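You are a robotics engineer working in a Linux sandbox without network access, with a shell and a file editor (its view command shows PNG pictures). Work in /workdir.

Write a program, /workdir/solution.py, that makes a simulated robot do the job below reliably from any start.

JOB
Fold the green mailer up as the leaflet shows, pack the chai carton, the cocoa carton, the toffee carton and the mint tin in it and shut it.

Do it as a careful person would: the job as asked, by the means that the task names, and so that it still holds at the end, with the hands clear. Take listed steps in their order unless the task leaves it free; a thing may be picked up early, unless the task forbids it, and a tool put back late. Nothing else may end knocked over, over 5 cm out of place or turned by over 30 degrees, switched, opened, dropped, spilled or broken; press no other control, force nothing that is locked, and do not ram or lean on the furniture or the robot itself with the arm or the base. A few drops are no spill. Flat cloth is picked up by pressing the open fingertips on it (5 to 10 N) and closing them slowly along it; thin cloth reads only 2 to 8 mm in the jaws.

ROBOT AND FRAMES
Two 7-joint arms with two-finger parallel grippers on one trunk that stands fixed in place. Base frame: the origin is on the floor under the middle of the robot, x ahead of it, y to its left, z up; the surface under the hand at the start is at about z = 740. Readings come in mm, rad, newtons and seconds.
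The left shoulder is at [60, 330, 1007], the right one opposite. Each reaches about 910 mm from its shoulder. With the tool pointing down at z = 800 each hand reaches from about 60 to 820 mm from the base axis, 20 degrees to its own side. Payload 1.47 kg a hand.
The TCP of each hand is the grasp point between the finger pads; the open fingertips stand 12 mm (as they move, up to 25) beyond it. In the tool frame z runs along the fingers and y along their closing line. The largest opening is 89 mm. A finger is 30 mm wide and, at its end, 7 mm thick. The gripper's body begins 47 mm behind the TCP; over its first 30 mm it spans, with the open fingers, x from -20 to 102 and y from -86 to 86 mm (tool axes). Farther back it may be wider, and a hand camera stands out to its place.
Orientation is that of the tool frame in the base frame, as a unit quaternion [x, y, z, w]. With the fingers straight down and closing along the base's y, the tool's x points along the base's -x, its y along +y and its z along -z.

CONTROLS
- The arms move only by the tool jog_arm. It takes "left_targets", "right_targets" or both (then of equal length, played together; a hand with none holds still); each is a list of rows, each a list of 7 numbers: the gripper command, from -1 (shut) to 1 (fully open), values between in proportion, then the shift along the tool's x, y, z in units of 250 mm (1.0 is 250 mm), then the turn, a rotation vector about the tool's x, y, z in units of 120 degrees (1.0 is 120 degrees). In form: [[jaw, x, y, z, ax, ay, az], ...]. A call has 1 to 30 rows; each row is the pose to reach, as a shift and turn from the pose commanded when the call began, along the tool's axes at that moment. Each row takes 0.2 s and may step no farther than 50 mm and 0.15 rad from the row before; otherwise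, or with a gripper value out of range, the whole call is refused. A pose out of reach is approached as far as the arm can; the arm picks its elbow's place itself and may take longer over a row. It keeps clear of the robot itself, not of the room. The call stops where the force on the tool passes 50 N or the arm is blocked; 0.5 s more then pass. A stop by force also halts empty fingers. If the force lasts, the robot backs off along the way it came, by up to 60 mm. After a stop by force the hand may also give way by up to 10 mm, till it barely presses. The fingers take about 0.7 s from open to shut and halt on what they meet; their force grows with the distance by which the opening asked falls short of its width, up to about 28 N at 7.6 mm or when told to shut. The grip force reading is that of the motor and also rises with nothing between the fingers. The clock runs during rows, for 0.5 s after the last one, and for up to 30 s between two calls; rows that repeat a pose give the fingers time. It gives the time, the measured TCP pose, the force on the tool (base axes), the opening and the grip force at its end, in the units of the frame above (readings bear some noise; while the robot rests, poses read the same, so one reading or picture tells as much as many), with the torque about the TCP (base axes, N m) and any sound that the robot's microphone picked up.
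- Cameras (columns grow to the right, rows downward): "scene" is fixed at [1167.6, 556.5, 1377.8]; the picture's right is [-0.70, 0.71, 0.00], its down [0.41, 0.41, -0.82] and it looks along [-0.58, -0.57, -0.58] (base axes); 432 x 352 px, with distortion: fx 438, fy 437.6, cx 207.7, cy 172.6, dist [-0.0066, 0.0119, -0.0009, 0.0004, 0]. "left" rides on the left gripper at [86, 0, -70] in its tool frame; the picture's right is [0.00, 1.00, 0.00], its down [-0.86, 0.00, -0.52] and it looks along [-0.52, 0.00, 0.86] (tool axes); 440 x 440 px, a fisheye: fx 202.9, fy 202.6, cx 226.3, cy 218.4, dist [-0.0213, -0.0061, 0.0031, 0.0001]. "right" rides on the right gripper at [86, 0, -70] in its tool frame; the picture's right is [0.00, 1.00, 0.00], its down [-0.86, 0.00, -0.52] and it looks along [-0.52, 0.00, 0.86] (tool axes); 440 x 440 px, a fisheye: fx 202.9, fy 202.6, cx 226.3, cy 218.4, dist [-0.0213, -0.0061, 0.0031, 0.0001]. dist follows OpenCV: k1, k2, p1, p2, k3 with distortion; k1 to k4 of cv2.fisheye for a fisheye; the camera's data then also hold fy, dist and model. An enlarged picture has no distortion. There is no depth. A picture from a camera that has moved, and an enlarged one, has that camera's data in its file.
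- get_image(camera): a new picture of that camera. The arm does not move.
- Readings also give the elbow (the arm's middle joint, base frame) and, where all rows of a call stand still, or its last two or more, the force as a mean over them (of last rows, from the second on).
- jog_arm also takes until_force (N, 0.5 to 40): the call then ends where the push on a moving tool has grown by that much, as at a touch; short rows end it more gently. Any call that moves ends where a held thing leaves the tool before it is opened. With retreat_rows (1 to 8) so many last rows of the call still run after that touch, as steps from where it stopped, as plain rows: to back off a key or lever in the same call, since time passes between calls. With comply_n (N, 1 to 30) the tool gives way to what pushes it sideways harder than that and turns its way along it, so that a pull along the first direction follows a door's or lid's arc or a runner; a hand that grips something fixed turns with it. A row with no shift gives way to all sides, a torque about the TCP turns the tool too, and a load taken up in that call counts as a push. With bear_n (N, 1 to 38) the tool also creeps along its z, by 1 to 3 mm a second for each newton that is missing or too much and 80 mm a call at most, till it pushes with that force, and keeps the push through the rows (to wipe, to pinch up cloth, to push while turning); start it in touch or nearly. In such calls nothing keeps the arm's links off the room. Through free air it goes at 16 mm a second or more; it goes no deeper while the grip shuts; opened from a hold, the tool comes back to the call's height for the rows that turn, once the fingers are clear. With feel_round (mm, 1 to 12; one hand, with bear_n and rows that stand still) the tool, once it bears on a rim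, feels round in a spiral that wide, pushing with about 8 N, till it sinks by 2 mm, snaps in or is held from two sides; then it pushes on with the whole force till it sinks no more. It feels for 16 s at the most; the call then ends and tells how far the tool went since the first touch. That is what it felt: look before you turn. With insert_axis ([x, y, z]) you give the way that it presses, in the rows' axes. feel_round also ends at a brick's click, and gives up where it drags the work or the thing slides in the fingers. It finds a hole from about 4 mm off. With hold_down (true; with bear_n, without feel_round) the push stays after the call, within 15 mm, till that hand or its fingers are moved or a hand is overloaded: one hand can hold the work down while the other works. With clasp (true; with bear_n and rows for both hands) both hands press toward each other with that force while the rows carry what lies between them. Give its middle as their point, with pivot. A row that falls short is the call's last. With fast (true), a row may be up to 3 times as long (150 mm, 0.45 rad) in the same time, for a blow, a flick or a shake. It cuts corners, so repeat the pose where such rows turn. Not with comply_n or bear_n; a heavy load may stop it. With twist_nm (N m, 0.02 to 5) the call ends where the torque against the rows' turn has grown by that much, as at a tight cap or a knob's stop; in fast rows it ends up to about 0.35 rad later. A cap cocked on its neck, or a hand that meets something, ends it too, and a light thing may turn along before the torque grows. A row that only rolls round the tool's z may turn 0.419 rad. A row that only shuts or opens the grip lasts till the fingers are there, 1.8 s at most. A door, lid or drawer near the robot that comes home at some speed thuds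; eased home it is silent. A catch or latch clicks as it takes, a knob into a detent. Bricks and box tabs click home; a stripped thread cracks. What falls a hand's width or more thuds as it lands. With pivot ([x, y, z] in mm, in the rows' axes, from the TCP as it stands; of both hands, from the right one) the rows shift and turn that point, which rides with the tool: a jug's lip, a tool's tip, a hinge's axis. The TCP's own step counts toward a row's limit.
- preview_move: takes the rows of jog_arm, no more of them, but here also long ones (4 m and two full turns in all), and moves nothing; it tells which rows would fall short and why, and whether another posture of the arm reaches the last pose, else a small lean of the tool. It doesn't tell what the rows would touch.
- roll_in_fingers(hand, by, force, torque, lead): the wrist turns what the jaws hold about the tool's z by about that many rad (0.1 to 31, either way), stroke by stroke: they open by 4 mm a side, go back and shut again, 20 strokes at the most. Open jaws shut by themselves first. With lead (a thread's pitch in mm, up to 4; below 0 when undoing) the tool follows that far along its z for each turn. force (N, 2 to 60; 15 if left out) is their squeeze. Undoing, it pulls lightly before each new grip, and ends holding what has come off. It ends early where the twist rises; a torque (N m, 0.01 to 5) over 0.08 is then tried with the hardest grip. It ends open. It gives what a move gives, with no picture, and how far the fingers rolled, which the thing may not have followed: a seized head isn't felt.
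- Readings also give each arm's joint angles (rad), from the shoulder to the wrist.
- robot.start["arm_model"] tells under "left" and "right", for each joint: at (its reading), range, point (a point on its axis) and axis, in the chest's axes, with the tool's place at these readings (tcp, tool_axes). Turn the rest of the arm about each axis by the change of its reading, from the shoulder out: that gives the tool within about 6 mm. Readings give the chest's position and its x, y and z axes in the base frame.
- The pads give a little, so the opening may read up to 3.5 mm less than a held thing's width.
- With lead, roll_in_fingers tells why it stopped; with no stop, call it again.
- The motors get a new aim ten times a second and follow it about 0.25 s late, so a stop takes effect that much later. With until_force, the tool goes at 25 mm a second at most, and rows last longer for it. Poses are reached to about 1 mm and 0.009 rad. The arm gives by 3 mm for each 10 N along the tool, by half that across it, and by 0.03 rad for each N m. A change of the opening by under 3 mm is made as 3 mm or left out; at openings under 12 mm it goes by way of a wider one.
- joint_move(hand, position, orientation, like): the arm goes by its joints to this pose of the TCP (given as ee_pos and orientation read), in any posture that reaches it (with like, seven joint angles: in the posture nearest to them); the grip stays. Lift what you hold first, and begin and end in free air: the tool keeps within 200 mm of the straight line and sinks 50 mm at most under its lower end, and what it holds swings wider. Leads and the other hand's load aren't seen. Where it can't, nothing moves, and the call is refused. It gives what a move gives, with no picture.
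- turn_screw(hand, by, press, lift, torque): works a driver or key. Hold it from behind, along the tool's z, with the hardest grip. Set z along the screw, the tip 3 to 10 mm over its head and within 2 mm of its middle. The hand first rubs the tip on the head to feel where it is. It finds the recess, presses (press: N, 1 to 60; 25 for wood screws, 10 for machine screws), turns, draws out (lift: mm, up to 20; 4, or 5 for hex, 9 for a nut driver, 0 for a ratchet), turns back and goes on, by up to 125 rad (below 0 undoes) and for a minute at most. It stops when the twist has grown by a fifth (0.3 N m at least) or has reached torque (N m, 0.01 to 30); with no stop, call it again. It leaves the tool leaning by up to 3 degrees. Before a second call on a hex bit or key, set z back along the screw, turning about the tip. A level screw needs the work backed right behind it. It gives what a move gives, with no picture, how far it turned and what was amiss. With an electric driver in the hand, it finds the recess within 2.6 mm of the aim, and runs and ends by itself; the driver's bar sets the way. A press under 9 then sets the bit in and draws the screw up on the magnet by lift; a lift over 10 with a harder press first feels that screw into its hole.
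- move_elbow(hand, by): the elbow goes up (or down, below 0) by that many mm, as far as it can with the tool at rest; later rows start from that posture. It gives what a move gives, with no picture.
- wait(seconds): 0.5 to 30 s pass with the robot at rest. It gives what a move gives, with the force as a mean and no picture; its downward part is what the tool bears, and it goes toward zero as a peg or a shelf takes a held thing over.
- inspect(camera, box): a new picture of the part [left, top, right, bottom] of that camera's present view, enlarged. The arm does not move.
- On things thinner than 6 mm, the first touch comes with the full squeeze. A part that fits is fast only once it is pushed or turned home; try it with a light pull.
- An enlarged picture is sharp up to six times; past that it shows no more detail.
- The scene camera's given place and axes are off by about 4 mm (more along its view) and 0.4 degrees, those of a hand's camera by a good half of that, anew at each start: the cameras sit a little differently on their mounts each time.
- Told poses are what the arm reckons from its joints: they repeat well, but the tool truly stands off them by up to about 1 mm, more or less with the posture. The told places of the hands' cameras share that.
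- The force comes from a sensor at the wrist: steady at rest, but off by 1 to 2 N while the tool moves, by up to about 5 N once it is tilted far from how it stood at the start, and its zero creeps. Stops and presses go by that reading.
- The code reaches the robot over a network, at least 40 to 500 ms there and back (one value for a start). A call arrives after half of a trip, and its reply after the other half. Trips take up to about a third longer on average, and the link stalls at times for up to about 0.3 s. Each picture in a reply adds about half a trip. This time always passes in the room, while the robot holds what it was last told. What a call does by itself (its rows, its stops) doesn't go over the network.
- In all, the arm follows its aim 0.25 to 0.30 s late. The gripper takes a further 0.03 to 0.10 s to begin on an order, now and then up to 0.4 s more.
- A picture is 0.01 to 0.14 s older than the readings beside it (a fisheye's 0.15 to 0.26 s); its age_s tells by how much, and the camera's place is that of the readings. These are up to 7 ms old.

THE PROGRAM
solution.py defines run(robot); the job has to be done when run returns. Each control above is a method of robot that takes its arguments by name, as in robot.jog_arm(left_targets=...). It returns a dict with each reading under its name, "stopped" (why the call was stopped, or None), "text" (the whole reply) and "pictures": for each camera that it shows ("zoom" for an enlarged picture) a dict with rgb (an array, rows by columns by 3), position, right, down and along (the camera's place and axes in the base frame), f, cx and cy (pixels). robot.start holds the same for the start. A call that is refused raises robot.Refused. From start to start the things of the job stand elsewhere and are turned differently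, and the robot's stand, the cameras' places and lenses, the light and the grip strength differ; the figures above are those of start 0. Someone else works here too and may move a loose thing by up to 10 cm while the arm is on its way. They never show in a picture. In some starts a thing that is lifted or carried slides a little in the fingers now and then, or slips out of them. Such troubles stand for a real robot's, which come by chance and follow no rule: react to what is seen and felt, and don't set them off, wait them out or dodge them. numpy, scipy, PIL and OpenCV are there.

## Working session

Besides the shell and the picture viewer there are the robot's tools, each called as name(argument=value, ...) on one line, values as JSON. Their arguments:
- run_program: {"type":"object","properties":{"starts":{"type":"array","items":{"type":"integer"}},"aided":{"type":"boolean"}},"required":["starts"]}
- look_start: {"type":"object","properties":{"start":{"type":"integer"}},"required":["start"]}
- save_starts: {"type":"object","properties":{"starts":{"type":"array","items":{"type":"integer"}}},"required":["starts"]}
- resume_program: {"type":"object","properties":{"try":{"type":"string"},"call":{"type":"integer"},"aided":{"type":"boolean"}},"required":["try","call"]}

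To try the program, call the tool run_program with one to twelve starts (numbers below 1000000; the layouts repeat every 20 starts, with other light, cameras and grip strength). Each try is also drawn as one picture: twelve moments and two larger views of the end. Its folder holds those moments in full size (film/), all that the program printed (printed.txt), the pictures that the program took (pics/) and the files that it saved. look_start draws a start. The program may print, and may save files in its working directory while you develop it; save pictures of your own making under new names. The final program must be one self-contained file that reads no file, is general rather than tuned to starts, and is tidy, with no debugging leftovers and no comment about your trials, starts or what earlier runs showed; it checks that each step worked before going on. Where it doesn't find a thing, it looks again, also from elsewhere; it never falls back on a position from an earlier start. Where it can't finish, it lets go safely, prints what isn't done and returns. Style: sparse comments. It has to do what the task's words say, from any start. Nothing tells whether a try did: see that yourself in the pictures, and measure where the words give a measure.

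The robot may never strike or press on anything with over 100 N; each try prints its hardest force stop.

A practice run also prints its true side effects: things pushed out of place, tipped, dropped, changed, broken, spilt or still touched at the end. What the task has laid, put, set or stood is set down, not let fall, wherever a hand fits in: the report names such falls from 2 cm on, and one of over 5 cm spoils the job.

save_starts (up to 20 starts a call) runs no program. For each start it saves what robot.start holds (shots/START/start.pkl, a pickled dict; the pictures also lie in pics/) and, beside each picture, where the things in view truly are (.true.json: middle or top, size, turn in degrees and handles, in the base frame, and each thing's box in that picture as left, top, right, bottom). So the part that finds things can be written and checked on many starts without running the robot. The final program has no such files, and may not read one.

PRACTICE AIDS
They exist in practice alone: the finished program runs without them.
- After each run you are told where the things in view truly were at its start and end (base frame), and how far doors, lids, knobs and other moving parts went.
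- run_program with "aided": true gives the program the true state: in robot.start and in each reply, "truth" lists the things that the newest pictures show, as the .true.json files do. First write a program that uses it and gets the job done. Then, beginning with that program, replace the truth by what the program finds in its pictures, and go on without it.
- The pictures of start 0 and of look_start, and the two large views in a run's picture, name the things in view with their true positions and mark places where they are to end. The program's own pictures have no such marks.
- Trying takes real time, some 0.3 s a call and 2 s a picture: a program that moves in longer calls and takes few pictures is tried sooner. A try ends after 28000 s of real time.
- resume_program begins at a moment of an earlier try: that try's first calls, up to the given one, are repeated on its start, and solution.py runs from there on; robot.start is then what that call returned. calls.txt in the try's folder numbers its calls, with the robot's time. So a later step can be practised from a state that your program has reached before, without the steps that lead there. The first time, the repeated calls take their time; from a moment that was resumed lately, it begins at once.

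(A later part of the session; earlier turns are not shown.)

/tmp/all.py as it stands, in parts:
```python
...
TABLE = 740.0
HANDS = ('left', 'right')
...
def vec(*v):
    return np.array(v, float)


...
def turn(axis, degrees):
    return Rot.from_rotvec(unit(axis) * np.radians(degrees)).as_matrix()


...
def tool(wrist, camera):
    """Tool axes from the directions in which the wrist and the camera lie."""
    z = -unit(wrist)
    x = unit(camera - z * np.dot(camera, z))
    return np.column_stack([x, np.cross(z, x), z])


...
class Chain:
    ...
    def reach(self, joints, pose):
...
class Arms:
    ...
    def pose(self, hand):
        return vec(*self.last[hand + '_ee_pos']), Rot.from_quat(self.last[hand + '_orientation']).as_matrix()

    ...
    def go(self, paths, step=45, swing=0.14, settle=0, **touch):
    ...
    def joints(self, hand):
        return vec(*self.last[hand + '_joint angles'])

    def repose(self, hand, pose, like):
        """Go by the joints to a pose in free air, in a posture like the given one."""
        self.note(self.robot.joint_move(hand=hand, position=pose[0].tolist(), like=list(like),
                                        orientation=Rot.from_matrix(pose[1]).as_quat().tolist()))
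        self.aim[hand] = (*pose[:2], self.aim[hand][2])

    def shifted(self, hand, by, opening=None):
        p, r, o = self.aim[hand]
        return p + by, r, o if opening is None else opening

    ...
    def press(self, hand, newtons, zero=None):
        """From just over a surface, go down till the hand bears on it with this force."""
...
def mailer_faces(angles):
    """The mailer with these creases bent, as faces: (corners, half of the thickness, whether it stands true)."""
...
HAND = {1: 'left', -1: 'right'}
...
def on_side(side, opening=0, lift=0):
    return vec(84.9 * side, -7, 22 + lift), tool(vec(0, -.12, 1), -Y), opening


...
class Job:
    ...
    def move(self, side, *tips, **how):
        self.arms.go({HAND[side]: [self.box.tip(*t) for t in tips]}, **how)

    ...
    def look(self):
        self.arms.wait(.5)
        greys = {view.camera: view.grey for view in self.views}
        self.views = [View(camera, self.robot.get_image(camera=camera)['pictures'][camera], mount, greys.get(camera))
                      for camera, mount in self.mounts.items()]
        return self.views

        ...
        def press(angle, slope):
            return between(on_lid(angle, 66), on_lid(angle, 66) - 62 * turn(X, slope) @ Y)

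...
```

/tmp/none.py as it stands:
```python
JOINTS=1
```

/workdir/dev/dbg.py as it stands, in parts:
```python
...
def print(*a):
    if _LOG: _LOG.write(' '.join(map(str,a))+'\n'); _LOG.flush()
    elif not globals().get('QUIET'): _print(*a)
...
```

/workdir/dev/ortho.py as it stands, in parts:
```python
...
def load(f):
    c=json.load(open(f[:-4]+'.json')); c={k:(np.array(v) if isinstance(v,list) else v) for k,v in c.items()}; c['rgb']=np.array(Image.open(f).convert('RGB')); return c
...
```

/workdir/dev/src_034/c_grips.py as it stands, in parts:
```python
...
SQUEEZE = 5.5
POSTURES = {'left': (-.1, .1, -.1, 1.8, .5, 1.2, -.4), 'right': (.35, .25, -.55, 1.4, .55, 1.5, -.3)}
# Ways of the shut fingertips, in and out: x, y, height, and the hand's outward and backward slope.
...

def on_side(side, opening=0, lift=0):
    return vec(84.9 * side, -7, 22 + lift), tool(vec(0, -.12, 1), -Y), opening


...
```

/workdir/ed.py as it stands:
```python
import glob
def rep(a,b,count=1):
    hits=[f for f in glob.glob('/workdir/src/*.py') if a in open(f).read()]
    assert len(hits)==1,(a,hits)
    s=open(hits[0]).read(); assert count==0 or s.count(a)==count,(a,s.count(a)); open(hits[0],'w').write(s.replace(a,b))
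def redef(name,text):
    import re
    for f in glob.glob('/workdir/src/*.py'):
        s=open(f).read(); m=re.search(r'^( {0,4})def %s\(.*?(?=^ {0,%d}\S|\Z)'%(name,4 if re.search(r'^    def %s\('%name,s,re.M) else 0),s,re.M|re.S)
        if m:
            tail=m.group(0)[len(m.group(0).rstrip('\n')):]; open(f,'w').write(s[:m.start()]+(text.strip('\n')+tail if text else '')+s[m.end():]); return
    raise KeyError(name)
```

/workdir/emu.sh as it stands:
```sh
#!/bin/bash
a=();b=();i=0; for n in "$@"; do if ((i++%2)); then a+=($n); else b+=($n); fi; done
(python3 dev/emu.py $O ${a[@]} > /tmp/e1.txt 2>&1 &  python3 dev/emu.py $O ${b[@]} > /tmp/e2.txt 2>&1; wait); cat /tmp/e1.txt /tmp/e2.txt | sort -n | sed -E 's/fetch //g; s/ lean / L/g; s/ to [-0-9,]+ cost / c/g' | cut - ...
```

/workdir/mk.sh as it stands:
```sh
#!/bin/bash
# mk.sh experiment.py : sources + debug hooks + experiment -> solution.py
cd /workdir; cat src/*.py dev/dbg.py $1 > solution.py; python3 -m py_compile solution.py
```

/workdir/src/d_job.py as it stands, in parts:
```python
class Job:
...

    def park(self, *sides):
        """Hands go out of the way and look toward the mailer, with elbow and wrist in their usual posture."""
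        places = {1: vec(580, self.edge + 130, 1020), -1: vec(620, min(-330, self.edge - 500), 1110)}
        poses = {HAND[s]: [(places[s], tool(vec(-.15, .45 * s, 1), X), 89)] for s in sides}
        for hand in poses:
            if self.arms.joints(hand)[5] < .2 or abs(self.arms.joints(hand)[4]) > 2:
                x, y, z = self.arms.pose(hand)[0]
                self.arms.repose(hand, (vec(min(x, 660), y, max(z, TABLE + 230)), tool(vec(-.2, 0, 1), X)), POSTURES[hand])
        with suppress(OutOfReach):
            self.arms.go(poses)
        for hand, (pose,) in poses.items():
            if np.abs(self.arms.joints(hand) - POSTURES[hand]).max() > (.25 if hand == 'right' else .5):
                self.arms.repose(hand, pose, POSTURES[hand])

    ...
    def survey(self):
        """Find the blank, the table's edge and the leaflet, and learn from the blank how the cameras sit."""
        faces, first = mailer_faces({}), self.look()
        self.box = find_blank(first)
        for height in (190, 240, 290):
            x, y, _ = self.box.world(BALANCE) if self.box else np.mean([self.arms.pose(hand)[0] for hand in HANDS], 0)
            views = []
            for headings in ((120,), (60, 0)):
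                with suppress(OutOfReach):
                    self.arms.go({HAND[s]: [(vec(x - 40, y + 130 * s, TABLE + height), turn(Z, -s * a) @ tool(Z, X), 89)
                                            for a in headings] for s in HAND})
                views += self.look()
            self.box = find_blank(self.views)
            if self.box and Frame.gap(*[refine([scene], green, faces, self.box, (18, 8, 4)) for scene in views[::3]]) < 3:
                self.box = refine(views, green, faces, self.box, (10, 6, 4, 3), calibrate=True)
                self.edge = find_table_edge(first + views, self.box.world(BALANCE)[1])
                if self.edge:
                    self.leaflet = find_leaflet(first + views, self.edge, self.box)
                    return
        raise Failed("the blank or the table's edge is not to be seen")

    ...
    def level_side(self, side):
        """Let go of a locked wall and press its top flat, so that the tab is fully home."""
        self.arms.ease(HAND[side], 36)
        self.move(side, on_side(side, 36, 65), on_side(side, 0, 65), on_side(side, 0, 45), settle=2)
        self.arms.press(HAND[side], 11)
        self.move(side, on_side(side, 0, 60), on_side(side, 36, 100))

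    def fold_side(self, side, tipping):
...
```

View /workdir/runs/035_start210/film.png

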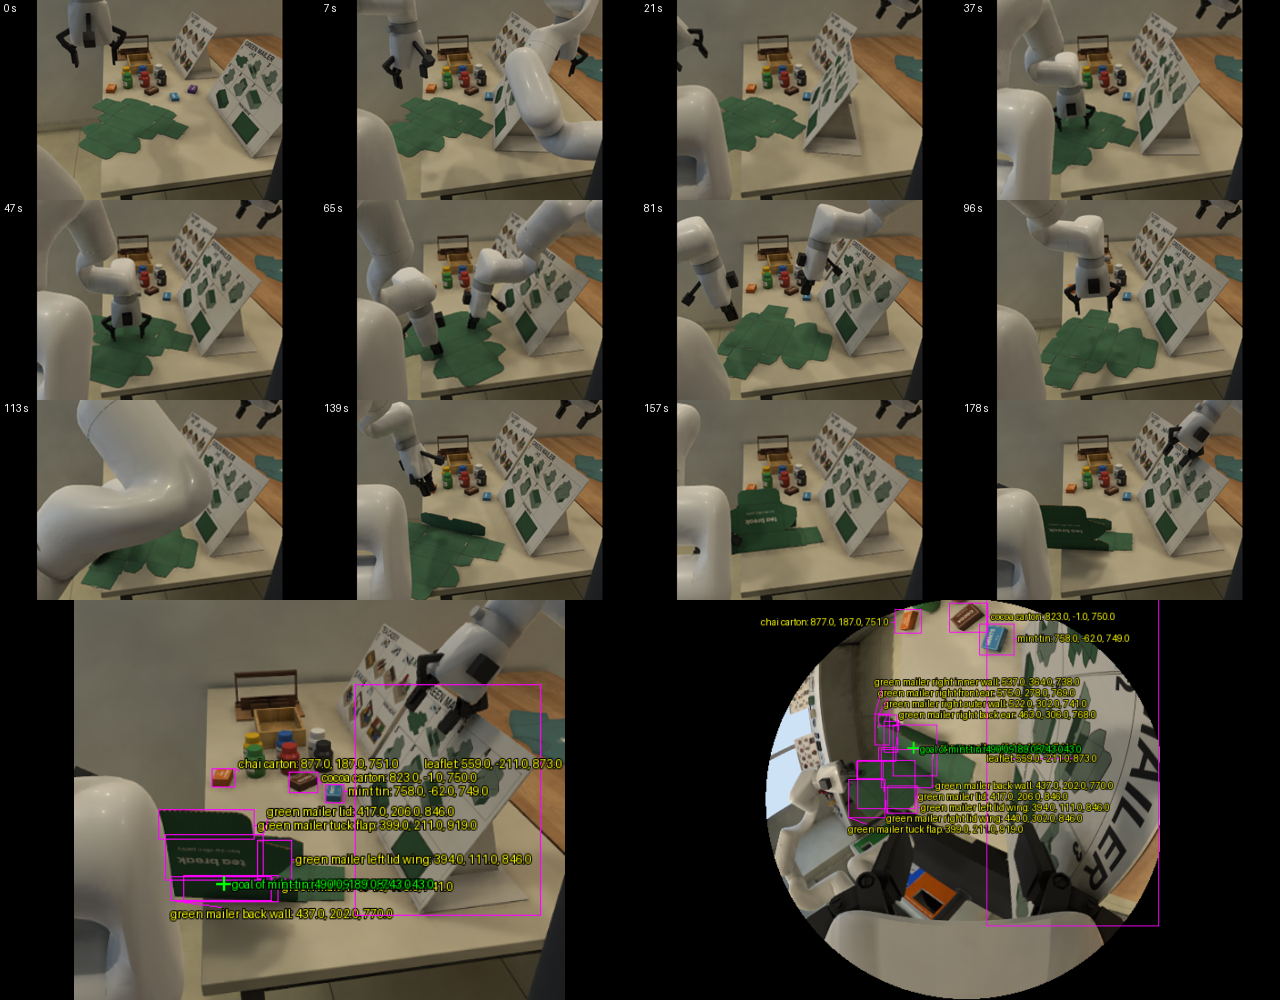

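```bash
cd /workdir && head -12 runs/035_start210/log.txt | cut -c1-260; tail -8 runs/035_start200/log.txt | cut -c1-330; grep -E '^#(288|289|296|300) ' runs/035_start200/log.txt | cut -c1-150; O=-n ./emu.sh 10 | cut -c1-300; cat dev/emu.py
```

```text
STEP survey #0 t0
#1 t1 q | M 629,88,1 48 t0 leaf 530,-343 mint 747,-95,9 -2 t0 toff 803,-198,10 148 t0 chai 877,187,11 166 t0 coco 823,-1,10 124 t0   
#5 t6 |L 29,191,225 o89 |R -324,-143,220 o90 F-6,-1,22 T40,-148,6 q0.5,-0.1,-0.3,2.1,-0.0,1.1,-2.2 -2.0,-1.8,0.8,2.0,1.6,2.3,3.1 | M 55,21,2 47 t0 leaf 583,-150 mint -28,-202,9 -12 t0 toff -71,-332,10 123 t0   ['right hand out of reach, approached as far as th
#6 t7 |L 28,190,226 o89 q |   
#10 t8 q |   ['right hand out of reach, approached as far as the arm can: row 1 (row 1: joint 7 at its end (1 is at the shoulder); short by 22.0 mm and 0.122 rad)']
#11 t9 q |   
END 645,139,47 s0.00 err -1.9,-1.4,-0.0 E229 M 2,-0,2 47 t0 leaf 583,-150 mint -77,-224,9 -12 t0 toff -119,-355,10 123 t0 chai 194,-136,11 166 t0 coco 19,-225,10 124 t0 
STEP fold_front #15 t9
#16 t13 |L -29,162,230 o89 q |   ['right hand out of reach, approached as far as the arm can: row 1 (row 1: joint 7 at its end (1 is at the shoulder); short by 11.0 mm and 0.14 rad)']
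#17 t15 |L 114,194,269 o89 F-1,0,0 q-0.0,0.1,-0.2,1.8,0.5,1.2,-0.4 |   
#18 t20 |R -354,-300,359 o89 F-0,1,-0 q0.3,0.2,-0.6,1.4,0.6,1.5,-0.3 | M 24,12,2 45 t0 leaf 575,-126 mint -70,-219,9 -17 t0   
#19 t21 q |   
Refused: it found no way there; nothing moved

END 470,115,91 s0.38 err 1.2,-1.2,-0.2 E231 M 1,1,1 91 t0 leaf 571,-339 mint 28,-0,12 1 t0 toff -26,-0,13 1 t0 chai 21,-233,11 -121 t0 coco -260,-279,10 -87 t0 bw=90 fw=89 lbe=90 lfe=89 liw=95 low=90 lwt=84 rbe=90 rfe=89 riw=94 row=90 rwt=85
Not done: packing the goods, folding the lid's flaps, shutting the lid (it found no way there; nothing moved).
#307 t504 |R 11,-228,157 o74 F-2,1,0 q |   
#308 t506 |R -43,-195,257 o74 F-2,1,0 q0.8,0.4,-0.3,1.7,1.8,0.6,-2.0 |   
#288 t475 |R -442,-146,358 o88 F-1,0,1 q0.4,0.3,-0.7,1.4,0.6,1.5,-0.3 |   
#289 t483 |R -90,-314,39 o61 F-2,1,1 q0.8,1.1,-0.5,1.2,2.8,0.3,-2.3 |   
#296 t492 |R 29,-239,51 o38 F-1,1,0 q0.8,1.0,-0.3,1.4,2.2,0.6,-2.2 | chai 21,-233,44 -121 t0   
#300 t499 |R 13,-228,155 o62 F-1,1,0 q0.8,0.8,-0.3,1.5,2.0,0.6,-2.1 |   
10 FAILED nothing was felt under the fingers; [fold_flaps: rJ4 15@leave_corner, rREACH -1@hold_corner] 2s
# kinematic stand-in for the robot: truth instead of vision; prints the least clearances per step.  emu.py [-v] layouts
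import sys,pickle; sys.path.insert(0,'/workdir/dev')
from vis import *
import vis
HB=np.array([(0,0,-200,45),(0,0,-150,48),(0,0,-100,45),(85,0,-85,30),(-35,0,-100,22),(0,40,-65,25),(0,-40,-65,25),(0,0,-10,20)])
class Fake:
    class Refused(Exception): pass
    def __init__(s,n):
        s.start=pickle.load(open(f'/workdir/shots/{n}/start.pkl','rb')); s.L=dict(s.start); s.t=0; s.T=truth(n); s.C={h:Chain(s.start['arm_model'][h],1007*Z) for h in HANDS}; s.W={}
        l=s.T.get('leaflet',dict(centre=vec(560,ES[n%20]-550,873),yaw=180)); g=grid(np.arange(-210,211,10),np.arange(-155,156,10)).reshape(-1,2); s.leaf=l['centre']+20*Y+(g[:,:1]*X+g[:,1:]*vec(0,-.5,.866))@turn(Z,l['yaw']+180).T; s.tree=cKDTree(s.leaf)
        s.P={h:(vec(*s.L[h+'_ee_pos']),Rot.from_quat(s.L[h+'_orientation']).as_matrix()) for h in HANDS}
    def low(s,k,v):
        if v<s.W.get(k,(1e9,))[0]:
            f=sys._getframe(); st=[]
            while f: st.append((f.f_code.co_name,f.f_lineno)); f=f.f_back
            s.W[k]=v,[x for x in st if x[0] not in('low','put','jog_arm','go','move','joint_move','repose','rise')][0][0]
    def body(s,h):
        p,R=s.P[h]; B=s.C[h].balls(np.array(s.L[h+'_joint angles'])); return np.vstack([B,p+HB[:,:3]@R.T]),np.r_[[48]*len(B),HB[:,3]]
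    def put(s,h,p,R,q=None):
        q=s.C[h].reach(np.array(s.L[h+'_joint angles'] if q is None else q),(p,R))
        if q is None: s.low(h[0]+'REACH',-1); q=np.array(s.L[h+'_joint angles'])
        s.P[h]=p,R; s.L.update({h+'_joint angles':q,h+'_ee_pos':p,h+'_orientation':Rot.from_matrix(R).as_quat()})
        B,r=s.body(h); s.low(h[0]+'leaf',(s.tree.query(B)[0]-r).min()); [s.low(h[0]+'lim%d'%(i+1),55*v) for i,v in enumerate(np.abs(q-s.C[h].range).min(0))]; s.low(h[0]+'J4',100*(q[3]-.45))
        on=(B[:,1]<s.E+30)&(B[:,0]>280); on[-3:]=0
        if on.any(): s.low(h[0]+'table',(B[on,2]-r[on]).min()-TABLE)
        if s.job.box: s.low(h[0]+'box',s.box.query(B[:-7])[0].min()-48)
        (A,a),(B,b)=s.body('left'),s.body('right'); s.low('arms',(np.linalg.norm(A[:,None]-B,axis=-1)-a[:,None]-b).min())
    def joint_move(s,hand,position,orientation,like):
        C=s.C[hand]; q=np.array(like); P,A=C.place(q); R=Rot.from_quat(orientation).as_matrix()
        for pose in split({0:(P[7],Rot.from_matrix(A[7:].T).as_matrix(),0)},{0:[(vec(*position),R,0)]})[0]: q=C.reach(q,pose)
        for u in np.linspace(s.L[hand+'_joint angles'],q,10): P,A=C.place(u); s.put(hand,P[7],A[7:].T,u)
        s.put(hand,vec(*position),R); s.t+=2; return dict(s.L)
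    def wait(s,seconds): s.t+=seconds; return dict(s.L)
    def jog_arm(s,**k):
        n=max(len(v) for v in k.values() if isinstance(v,list)); s.t+=.8+.2*n; P0=dict(s.P)
        if s.job.box: s.box=cKDTree(surface(mailer_faces(s.job.bends),s.job.box))
        for i in range(n):
            for h in HANDS:
                if h+'_targets' in k:
                    w=np.array(k[h+'_targets'][i]); p,R=P0[h]; p=p+R@w[1:4]*250; s.put(h,p,R@Rot.from_rotvec(w[4:]*np.radians(120)).as_matrix())
                    o=(w[0]+1)*44.5; s.L[h+'_opening']=o+(4 if round(o+5.5,3) in(36,40,54,55,58,60) else (8 if len(s.job.bends)>9 else 3) if o<1 else 0); s.L[h+'_ft_force']=[0,0,max(0,743+58*(('wing',-1) in s.job.bends and h=='right')+finger_length(o)-p[2])*3.3]
        if V: _p(sys._getframe(2).f_code.co_name,sys._getframe(3).f_code.co_name,*[h[0]+str(np.round(s.L[h+'_joint angles'],1)) for h in HANDS if h+'_targets' in k])
        s.L.update(stopped=None,text='heard: click',time=s.t); return dict(s.L)
_p=print; V='-v' in sys.argv
def play(n,change=None):
    r=Fake(n); T=r.T; r.E=ES[n%20]+3; j=r.job=Job(r); out=[]; fr=lambda g:Frame(*T[g]['centre'][:2],T[g]['yaw'])
    if change: change(T)
    class W:
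        def __getattr__(s,n): return lambda *a:np.ones(3)
    vis.__dict__.update(print=lambda *a:out.append(' '.join(map(str,a)).replace(' carton','').replace(' tin','')) if a[0] in('fetch','retry') else 0,
        find_blank=lambda v:fr('green mailer'),refine=lambda v,i,f,frame,*a,**k:frame,find_table_edge=lambda *a:r.E,find_leaflet=lambda *a:r.leaf[::3],find_mailer=lambda v,f,e:e,find_bend=lambda v,f,b,p:b.get(p,0),
        find_good=lambda v,g,s,near=None:near or fr(g),find_jars=lambda *a:np.array([vec((950 if n%20==16 else 900)+i,r.E-126-85*k,740)+turn(Z,a)@vec(26,0,z) for i in (0,80) for k in range(3) for a in range(0,360,30) for z in range(10,81,14)]))
    j.look=lambda:[W()]*3; sl=j.slide
    def slide(shift): sl(shift); j.box=Frame(*(j.box.origin+shift*min(1,110/np.linalg.norm(shift)))[:2],j.box.yaw)
    j.slide=slide; t=time.time()
    for _,step in STEPS:
        r.W={}
        if '-n' in sys.argv and step.__name__=='pack': j.park(1,-1); continue
        try: step(j)
        except Failed as e: out.append('FAILED %s'%e)
        bad=['%s %.0f@%s'%(k,*v) for k,v in r.W.items() if v[0]<20]
        if bad: out.append('[%s: %s]'%(step.__name__,', '.join(bad)))
    _p(n,'; '.join(out),'%.0fs'%(time.time()-t),flush=True)
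if __name__=='__main__':
    for n in sys.argv[1:]:
        if n[0]!='-': play(int(n))
```

save_starts(starts=[210,230,250,200])

```text
shots/210: start.pkl, pics/000_scene.true.json, pics/000_right.true.json, pics/000_left.true.json
shots/230: start.pkl, pics/000_scene.true.json, pics/000_right.true.json, pics/000_left.true.json
shots/250: start.pkl, pics/000_scene.true.json, pics/000_right.true.json, pics/000_left.true.json
shots/200: start.pkl, pics/000_scene.true.json, pics/000_right.true.json, pics/000_left.true.json
```

```bash
cd /workdir && python3 - <<'E'
import pickle,numpy as np,os
np.set_printoptions(precision=2,suppress=True,linewidth=200)
ns=sorted(int(n) for n in os.listdir('shots') if n.isdigit())
print(ns)
for n in [10,110,210,230,250,0,200]:
    if n in ns:
        s=pickle.load(open(f'shots/{n}/start.pkl','rb'))
        print(n,np.array(s['right_ee_pos']),np.array(s['right_joint angles']),np.array(s['left_ee_pos']),np.array(s['left_joint angles']))
print(s['arm_model']['right']['range'])
A=np.array([[pickle.load(open(f'shots/{n}/start.pkl','rb'))[h+'_joint angles'] for h in('left','right')] for n in ns])
print(A.min(0));print(A.max(0))
E
sed -n 5p runs/035_start210/calls.txt | cut -c1-300; sed -n 3p runs/035_start210/log.txt | cut -c200-600
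```

```text
[0, 1, 2, 3, 4, 5, 6, 7, 8, 9, 10, 11, 12, 13, 14, 15, 16, 17, 18, 19, 100, 101, 102, 103, 104, 105, 106, 107, 108, 109, 110, 111, 112, 113, 114, 115, 116, 117, 118, 119, 200, 210, 230, 250]
10 [ 417.1 -200.7 1048.4] [ 1.41 -0.56 -0.83  2.13 -0.41  1.42 -2.42] [ 428.3  175.4 1015. ] [ 0.68 -0.27 -0.26  2.17 -0.07  1.23 -2.68]
110 [ 417.6 -199.9 1041.1] [ 1.41 -0.56 -0.84  2.15 -0.41  1.41 -2.41] [ 429.3  173.  1009.5] [ 0.68 -0.26 -0.25  2.18 -0.07  1.22 -2.68]
210 [ 448.4 -669.8 1021.8] [-0.47  0.13 -0.26  1.73  0.04  1.29  2.4 ] [ 412.9  209.1 1071.7] [ 0.65 -0.37 -0.26  2.1  -0.1   1.41 -2.72]
230 [ 448.4 -670.6  998.1] [-0.66  0.14 -0.06  1.79  0.01  1.22  2.42] [ 425.7  179.3 1065.3] [ 0.68 -0.29 -0.25  2.05 -0.07  1.38 -2.69]
250 [ 426.1 -181.  1044.2] [ 1.46 -0.49 -0.87  2.1  -0.37  1.39 -2.42] [ 414.7  204.8 1018.6] [ 0.66 -0.36 -0.28  2.23 -0.1   1.25 -2.71]
0 [ 511.9 -234.7  993.6] [ 0.23 -0.04 -0.02  2.01 -0.    1.17 -2.93] [ 419.7  195.  1081.2] [ 1.11 -0.4  -0.6   2.03 -0.23  1.45 -2.57]
200 [ 424.6 -185.  1046. ] [ 1.45 -0.5  -0.86  2.1  -0.38  1.4  -2.42] [ 439.5  145.4 1027. ] [ 0.7  -0.2  -0.23  2.07 -0.04  1.26 -2.65]
[[-3.05433, 3.05433], [-2.02458, 2.05949], [-3.05433, 3.05433], [-0.05236, 3.15905], [-3.05433, 3.05433], [-1.65806, 3.10669], [-3.05433, 3.05433]]
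[[ 0.11 -0.74 -1.72  1.72 -0.73  1.13 -2.79]
 [-1.25 -0.81 -1.22  1.73 -0.71  1.17 -2.93]]
[[ 2.11  0.13  0.23  2.23  0.02  1.48 -2.42]
 [ 1.83  0.69  1.61  2.23  0.04  1.61  2.42]]
5 5.5 s jog_arm
0 123 t0   ['right hand out of reach, approached as far as the arm can: row 10 (row 10: joint 7 at its end (1 is at the shoulder); short by 17.0 mm and 0.035 rad)']
```

save_starts(starts=[300,301,302,303,304,305,306,307,308,309,310,311,312,313,314,315,316,317,318,319])

```text
shots/300: start.pkl, pics/000_scene.true.json, pics/000_right.true.json, pics/000_left.true.json
shots/301: start.pkl, pics/000_scene.true.json, pics/000_right.true.json, pics/000_left.true.json
shots/302: start.pkl, pics/000_scene.true.json, pics/000_right.true.json, pics/000_left.true.json
shots/303: start.pkl, pics/000_scene.true.json, pics/000_right.true.json, pics/000_left.true.json
shots/304: start.pkl, pics/000_scene.true.json, pics/000_right.true.json, pics/000_left.true.json
shots/305: start.pkl, pics/000_scene.true.json, pics/000_right.true.json, pics/000_left.true.json
shots/306: start.pkl, pics/000_scene.true.json, pics/000_right.true.json, pics/000_left.true.json
shots/307: start.pkl, pics/000_scene.true.json, pics/000_right.true.json, pics/000_left.true.json
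shots/308: start.pkl, pics/000_scene.true.json, pics/000_right.true.json, pics/000_left.true.json
shots/309: start.pkl, pics/000_scene.true.json, pics/000_right.true.json, pics/000_left.true.json
shots/310: start.pkl, pics/000_scene.true.json, pics/000_right.true.json, pics/000_left.true.json
shots/311: start.pkl, pics/000_scene.true.json, pics/000_right.true.json, pics/000_left.true.json
shots/312: start.pkl, pics/000_scene.true.json, pics/000_right.true.json, pics/000_left.true.json
shots/313: start.pkl, pics/000_scene.true.json, pics/000_right.true.json, pics/000_left.true.json
shots/314: start.pkl, pics/000_scene.true.json, pics/000_right.true.json, pics/000_left.true.json
shots/315: start.pkl, pics/000_scene.true.json, pics/000_right.true.json, pics/000_left.true.json
shots/316: start.pkl, pics/000_scene.true.json, pics/000_right.true.json, pics/000_left.true.json
shots/317: start.pkl, pics/000_scene.true.json, pics/000_right.true.json, pics/000_left.true.json
shots/318: start.pkl, pics/000_scene.true.json, pics/000_right.true.json, pics/000_left.true.json
shots/319: start.pkl, pics/000_scene.true.json, pics/000_right.true.json, pics/000_left.true.json
```

save_starts(starts=[320,321,322,323,324,325,326,327,328,329,330,331,332,333,334,335,336,337,338,339])

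```text
shots/320: start.pkl, pics/000_scene.true.json, pics/000_right.true.json, pics/000_left.true.json
shots/321: start.pkl, pics/000_scene.true.json, pics/000_right.true.json, pics/000_left.true.json
shots/322: start.pkl, pics/000_scene.true.json, pics/000_right.true.json, pics/000_left.true.json
shots/323: start.pkl, pics/000_scene.true.json, pics/000_right.true.json, pics/000_left.true.json
shots/324: start.pkl, pics/000_scene.true.json, pics/000_right.true.json, pics/000_left.true.json
shots/325: start.pkl, pics/000_scene.true.json, pics/000_right.true.json, pics/000_left.true.json
shots/326: start.pkl, pics/000_scene.true.json, pics/000_right.true.json, pics/000_left.true.json
shots/327: start.pkl, pics/000_scene.true.json, pics/000_right.true.json, pics/000_left.true.json
shots/328: start.pkl, pics/000_scene.true.json, pics/000_right.true.json, pics/000_left.true.json
shots/329: start.pkl, pics/000_scene.true.json, pics/000_right.true.json, pics/000_left.true.json
shots/330: start.pkl, pics/000_scene.true.json, pics/000_right.true.json, pics/000_left.true.json
shots/331: start.pkl, pics/000_scene.true.json, pics/000_right.true.json, pics/000_left.true.json
shots/332: start.pkl, pics/000_scene.true.json, pics/000_right.true.json, pics/000_left.true.json
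shots/333: start.pkl, pics/000_scene.true.json, pics/000_right.true.json, pics/000_left.true.json
shots/334: start.pkl, pics/000_scene.true.json, pics/000_right.true.json, pics/000_left.true.json
shots/335: start.pkl, pics/000_scene.true.json, pics/000_right.true.json, pics/000_left.true.json
shots/336: start.pkl, pics/000_scene.true.json, pics/000_right.true.json, pics/000_left.true.json
shots/337: start.pkl, pics/000_scene.true.json, pics/000_right.true.json, pics/000_left.true.json
shots/338: start.pkl, pics/000_scene.true.json, pics/000_right.true.json, pics/000_left.true.json
shots/339: start.pkl, pics/000_scene.true.json, pics/000_right.true.json, pics/000_left.true.json
```

```bash
cd /workdir && python3 - <<'E'
import pickle,numpy as np,os
ns=sorted(int(n) for n in os.listdir('shots') if n.isdigit())
S={n:pickle.load(open(f'shots/{n}/start.pkl','rb')) for n in ns}
for h in('left','right'):
    groups=[]
    for n,s in S.items():
        p,q=np.array(s[h+'_ee_pos']),np.array(s[h+'_joint angles'])
        for g in groups:
            if np.linalg.norm(g[0][:2]-p[:2])<70 and np.abs(g[1]-q).max()<.7: g[2].append(n); g[3].append(p[2]); break
        else: groups.append((p,q,[n],[p[2]]))
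    for p,q,l,z in groups: print(h[0],p.round().astype(int)[:2],int(min(z)),int(max(z)),q.round(1),len(l),l[:5])
print({tuple(np.round(np.abs(s[h+'_orientation']),1)) for s in S.values() for h in('left','right')})
E
```

```text
l [420 195] 997 1083 [ 1.1 -0.4 -0.6  2.  -0.2  1.5 -2.6] 54 [0, 1, 4, 6, 9]
l [449 112] 981 1050 [ 0.6 -0.1 -0.   2.  -0.   1.2 -2.6] 8 [2, 7, 107, 115, 307]
l [480 235] 976 1051 [ 1.6 -0.5 -1.2  2.1 -0.5  1.3 -2.5] 6 [3, 19, 106, 114, 318]
l [373 119] 1068 1080 [ 1.1 -0.4 -0.4  2.1 -0.1  1.4 -2.4] 4 [5, 322, 327, 328]
l [462  36] 1012 1012 [ 0.4  0.1  0.2  1.8 -0.   1.2 -2.5] 1 [8]
l [549 305] 985 1032 [ 1.9 -0.7 -1.4  1.8 -0.7  1.5 -2.5] 4 [13, 103, 313, 334]
l [543 169] 974 990 [ 0.1  0.1  0.2  1.9 -0.   1.2 -2.8] 4 [100, 111, 305, 332]
l [561 234] 991 991 [ 2.1 -0.7 -1.6  1.8 -0.7  1.4 -2.5] 1 [102]
l [389  44] 1081 1081 [ 0.6 -0.1  0.1  1.9  0.   1.4 -2.4] 1 [108]
l [500 304] 1003 1003 [-1.3  1.1  2.   2.  -1.   1.7 -2.3] 1 [333]
r [ 512 -235] 993 993 [ 0.2 -0.  -0.   2.  -0.   1.2 -2.9] 1 [0]
r [ 432 -166] 989 1082 [ 1.5 -0.4 -0.9  2.1 -0.3  1.4 -2.4] 57 [1, 2, 4, 5, 6]
r [ 375 -113] 1074 1077 [ 0.8 -0.3 -0.2  2.1 -0.1  1.4 -2.5] 2 [3, 112]
r [ 389 -252] 1022 1083 [ 1.3 -0.7 -0.7  2.1 -0.5  1.6 -2.4] 8 [7, 8, 15, 107, 108]
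r [ 532 -245] 982 997 [-1.3  0.4  1.6  1.9 -0.4  1.3 -2.6] 4 [11, 111, 305, 333]
r [ 446 -124] 979 1053 [ 0.8 -0.1 -0.2  1.9 -0.   1.3 -2.6] 4 [119, 304, 317, 319]
r [ 448 -670] 998 1021 [-0.5  0.1 -0.3  1.7  0.   1.3  2.4] 2 [210, 230]
r [ 550 -325] 977 1002 [ 1.8 -0.6 -1.5  1.9 -0.6  1.3 -2.7] 3 [307, 309, 337]
r [ 483 -280] 977 989 [ 1.4 -0.4 -1.2  2.2 -0.4  1.2 -2.7] 2 [311, 327]
r [ 416 -349] 1046 1046 [-1.  -0.6  0.7  2.2  0.4  1.4  2.7] 1 [328]
{(np.float64(0.0), np.float64(1.0), np.float64(0.0), np.float64(0.0))}
```

```bash
cd /workdir && python3 - <<'E'
from ed import *
rep('''        for hand in poses:
            if self.arms.joints(hand)[5] < .2 or abs(self.arms.joints(hand)[4]) > 2:
                x, y, z = self.arms.pose(hand)[0]
                self.arms.repose(hand, (vec(min(x, 660), y, max(z, TABLE + 230)), tool(vec(-.2, 0, 1), X)), POSTURES[hand])
''','''        for hand in poses:
            if self.arms.joints(hand)[5] < .2 or abs(self.arms.joints(hand)[4]) > 2:
                self.untwist(hand)
''')
rep('''    def park(self, *sides):
''','''    def get_ready(self):
        """Lift the hands over everything and take up the usual posture."""
        with suppress(OutOfReach):
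            self.arms.go({hand: [self.arms.shifted(hand, (TABLE + 360 - self.arms.pose(hand)[0][2]) * Z)] for hand in HANDS})
        for side, hand in HAND.items():
            self.arms.repose(hand, (vec(430, 200 * side, TABLE + 350), turn(Z, -160 * side) @ tool(Z, X)), READY)

    def untwist(self, hand):
        """Set a wound-up wrist upright, near its place but well within reach."""
        tcp, shoulder = self.arms.pose(hand)[0], self.arms.chains[hand].points[0, :2]
        place = shoulder + (tcp[:2] - shoulder) * min(1, 640 / np.linalg.norm(tcp[:2] - shoulder))
        with suppress(self.robot.Refused):
            self.arms.repose(hand, (vec(*place, max(tcp[2], TABLE + 230)), tool(vec(-.2, 0, 1), X)), POSTURES[hand])

    def park(self, *sides):
''')
rep('''        faces, first = mailer_faces({}), self.look()
''','''        self.get_ready()
        faces, first = mailer_faces({}), self.look()
''')
rep('''POSTURES = {''','''READY = (.6, -.3, -.25, 2, -.1, 1.4, -2.3)
POSTURES = {''')
rep('''def on_side(side, opening=0, lift=0):
    return vec(84.9 * side, -7, 22 + lift)''','''def on_side(side, opening=0, lift=0, inward=0):
    return vec((84.9 - inward) * side, -7, 22 + lift)''')
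rep('''        self.move(side, on_side(side, 36, 65), on_side(side, 0, 65), on_side(side, 0, 45), settle=2)
        self.arms.press(HAND[side], 11)
        self.move(side, on_side(side, 0, 60), on_side(side, 36, 100))
''','''        self.move(side, on_side(side, 36, 65), on_side(side, 0, 65, 6.5), on_side(side, 0, 45, 6.5), settle=2)
        self.arms.press(HAND[side], 15)
        self.move(side, on_side(side, 0, 60, 6.5), on_side(side, 36, 100))
''')
rep('''press its top flat, so that the tab is fully home''','''press down its inner half, so that the tab is fully home''')
s=open('dev/emu.py').read()
s=s.replace("743+58*(('wing',-1) in s.job.bends and h=='right')","743+58*(('wing',-1) in s.job.bends and h=='right' or sys._getframe(3).f_code.co_name=='level_side')")
s=s.replace("        r.W={}\n","        r.W={}\n        if '-s' in sys.argv and step.__name__=='fold_back': break\n")
open('dev/emu.py','w').write(s)
E
./mk.sh /tmp/none.py; python3 dev/emu.py -v -s 210 | head -7 | cut -c1-200;  O=-s ./emu.sh 0 8 11 102 210 230 $(seq 300 339) | grep '\[' | cut -c1-160
```

```text
get_ready survey l[ 0.7 -0.4 -0.3  2.  -0.1  1.5 -2.7] r[-0.5  0.1 -0.3  1.5  0.   1.5  2.4]
survey play l[ 0.5  0.1 -0.4  2.   0.1  1.  -2. ] r[ 0.7  0.4 -0.2  1.6  0.1  1.1 -1.6]
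survey play l[ 0.6  0.2 -0.5  2.   0.1  1.   0.1] r[ 1.   0.5 -0.5  1.6  0.2  1.2  0.4]
park slide r[ 0.4  0.3 -0.7  1.4  0.6  1.5 -0.3]
slide slide l[ 0.6  0.7 -0.3  1.7  0.3  0.8  0.2]
press slide l[ 0.6  0.7 -0.3  1.7  0.3  0.8  0.2]
press slide l[ 0.6  0.7 -0.3  1.7  0.3  0.8  0.2]
0 [survey: rlim7 7@get_ready] 0s
11 [survey: rlim7 20@get_ready] 0s
210 [survey: llim7 18@get_ready] 1s
301 [survey: llim7 20@get_ready] 0s
302 [survey: llim7 20@get_ready] 0s
304 [survey: llim7 20@get_ready] 0s
305 [survey: llim7 8@get_ready, rlim7 19@get_ready] 0s
307 [survey: rlim7 18@get_ready] 1s
309 [survey: rlim7 15@get_ready] 1s
311 [survey: llim7 20@get_ready, rlim7 19@get_ready] 0s
316 [fold_front: llim4 18@raise_wall] 1s
319 [survey: llim7 17@get_ready]; [fold_front: llim4 19@raise_wall] 0s
323 [survey: llim7 20@get_ready] 0s
326 [survey: llim7 18@get_ready] 0s
327 [survey: rlim7 18@get_ready] 1s
328 [survey: rlim7 17@get_ready] 0s
331 [survey: llim7 19@get_ready] 0s
332 [survey: llim7 12@get_ready] 1s
336 [fold_front: llim4 18@raise_wall] 1s
339 [survey: llim7 20@get_ready]; [fold_front: llim4 19@raise_wall] 1s
```

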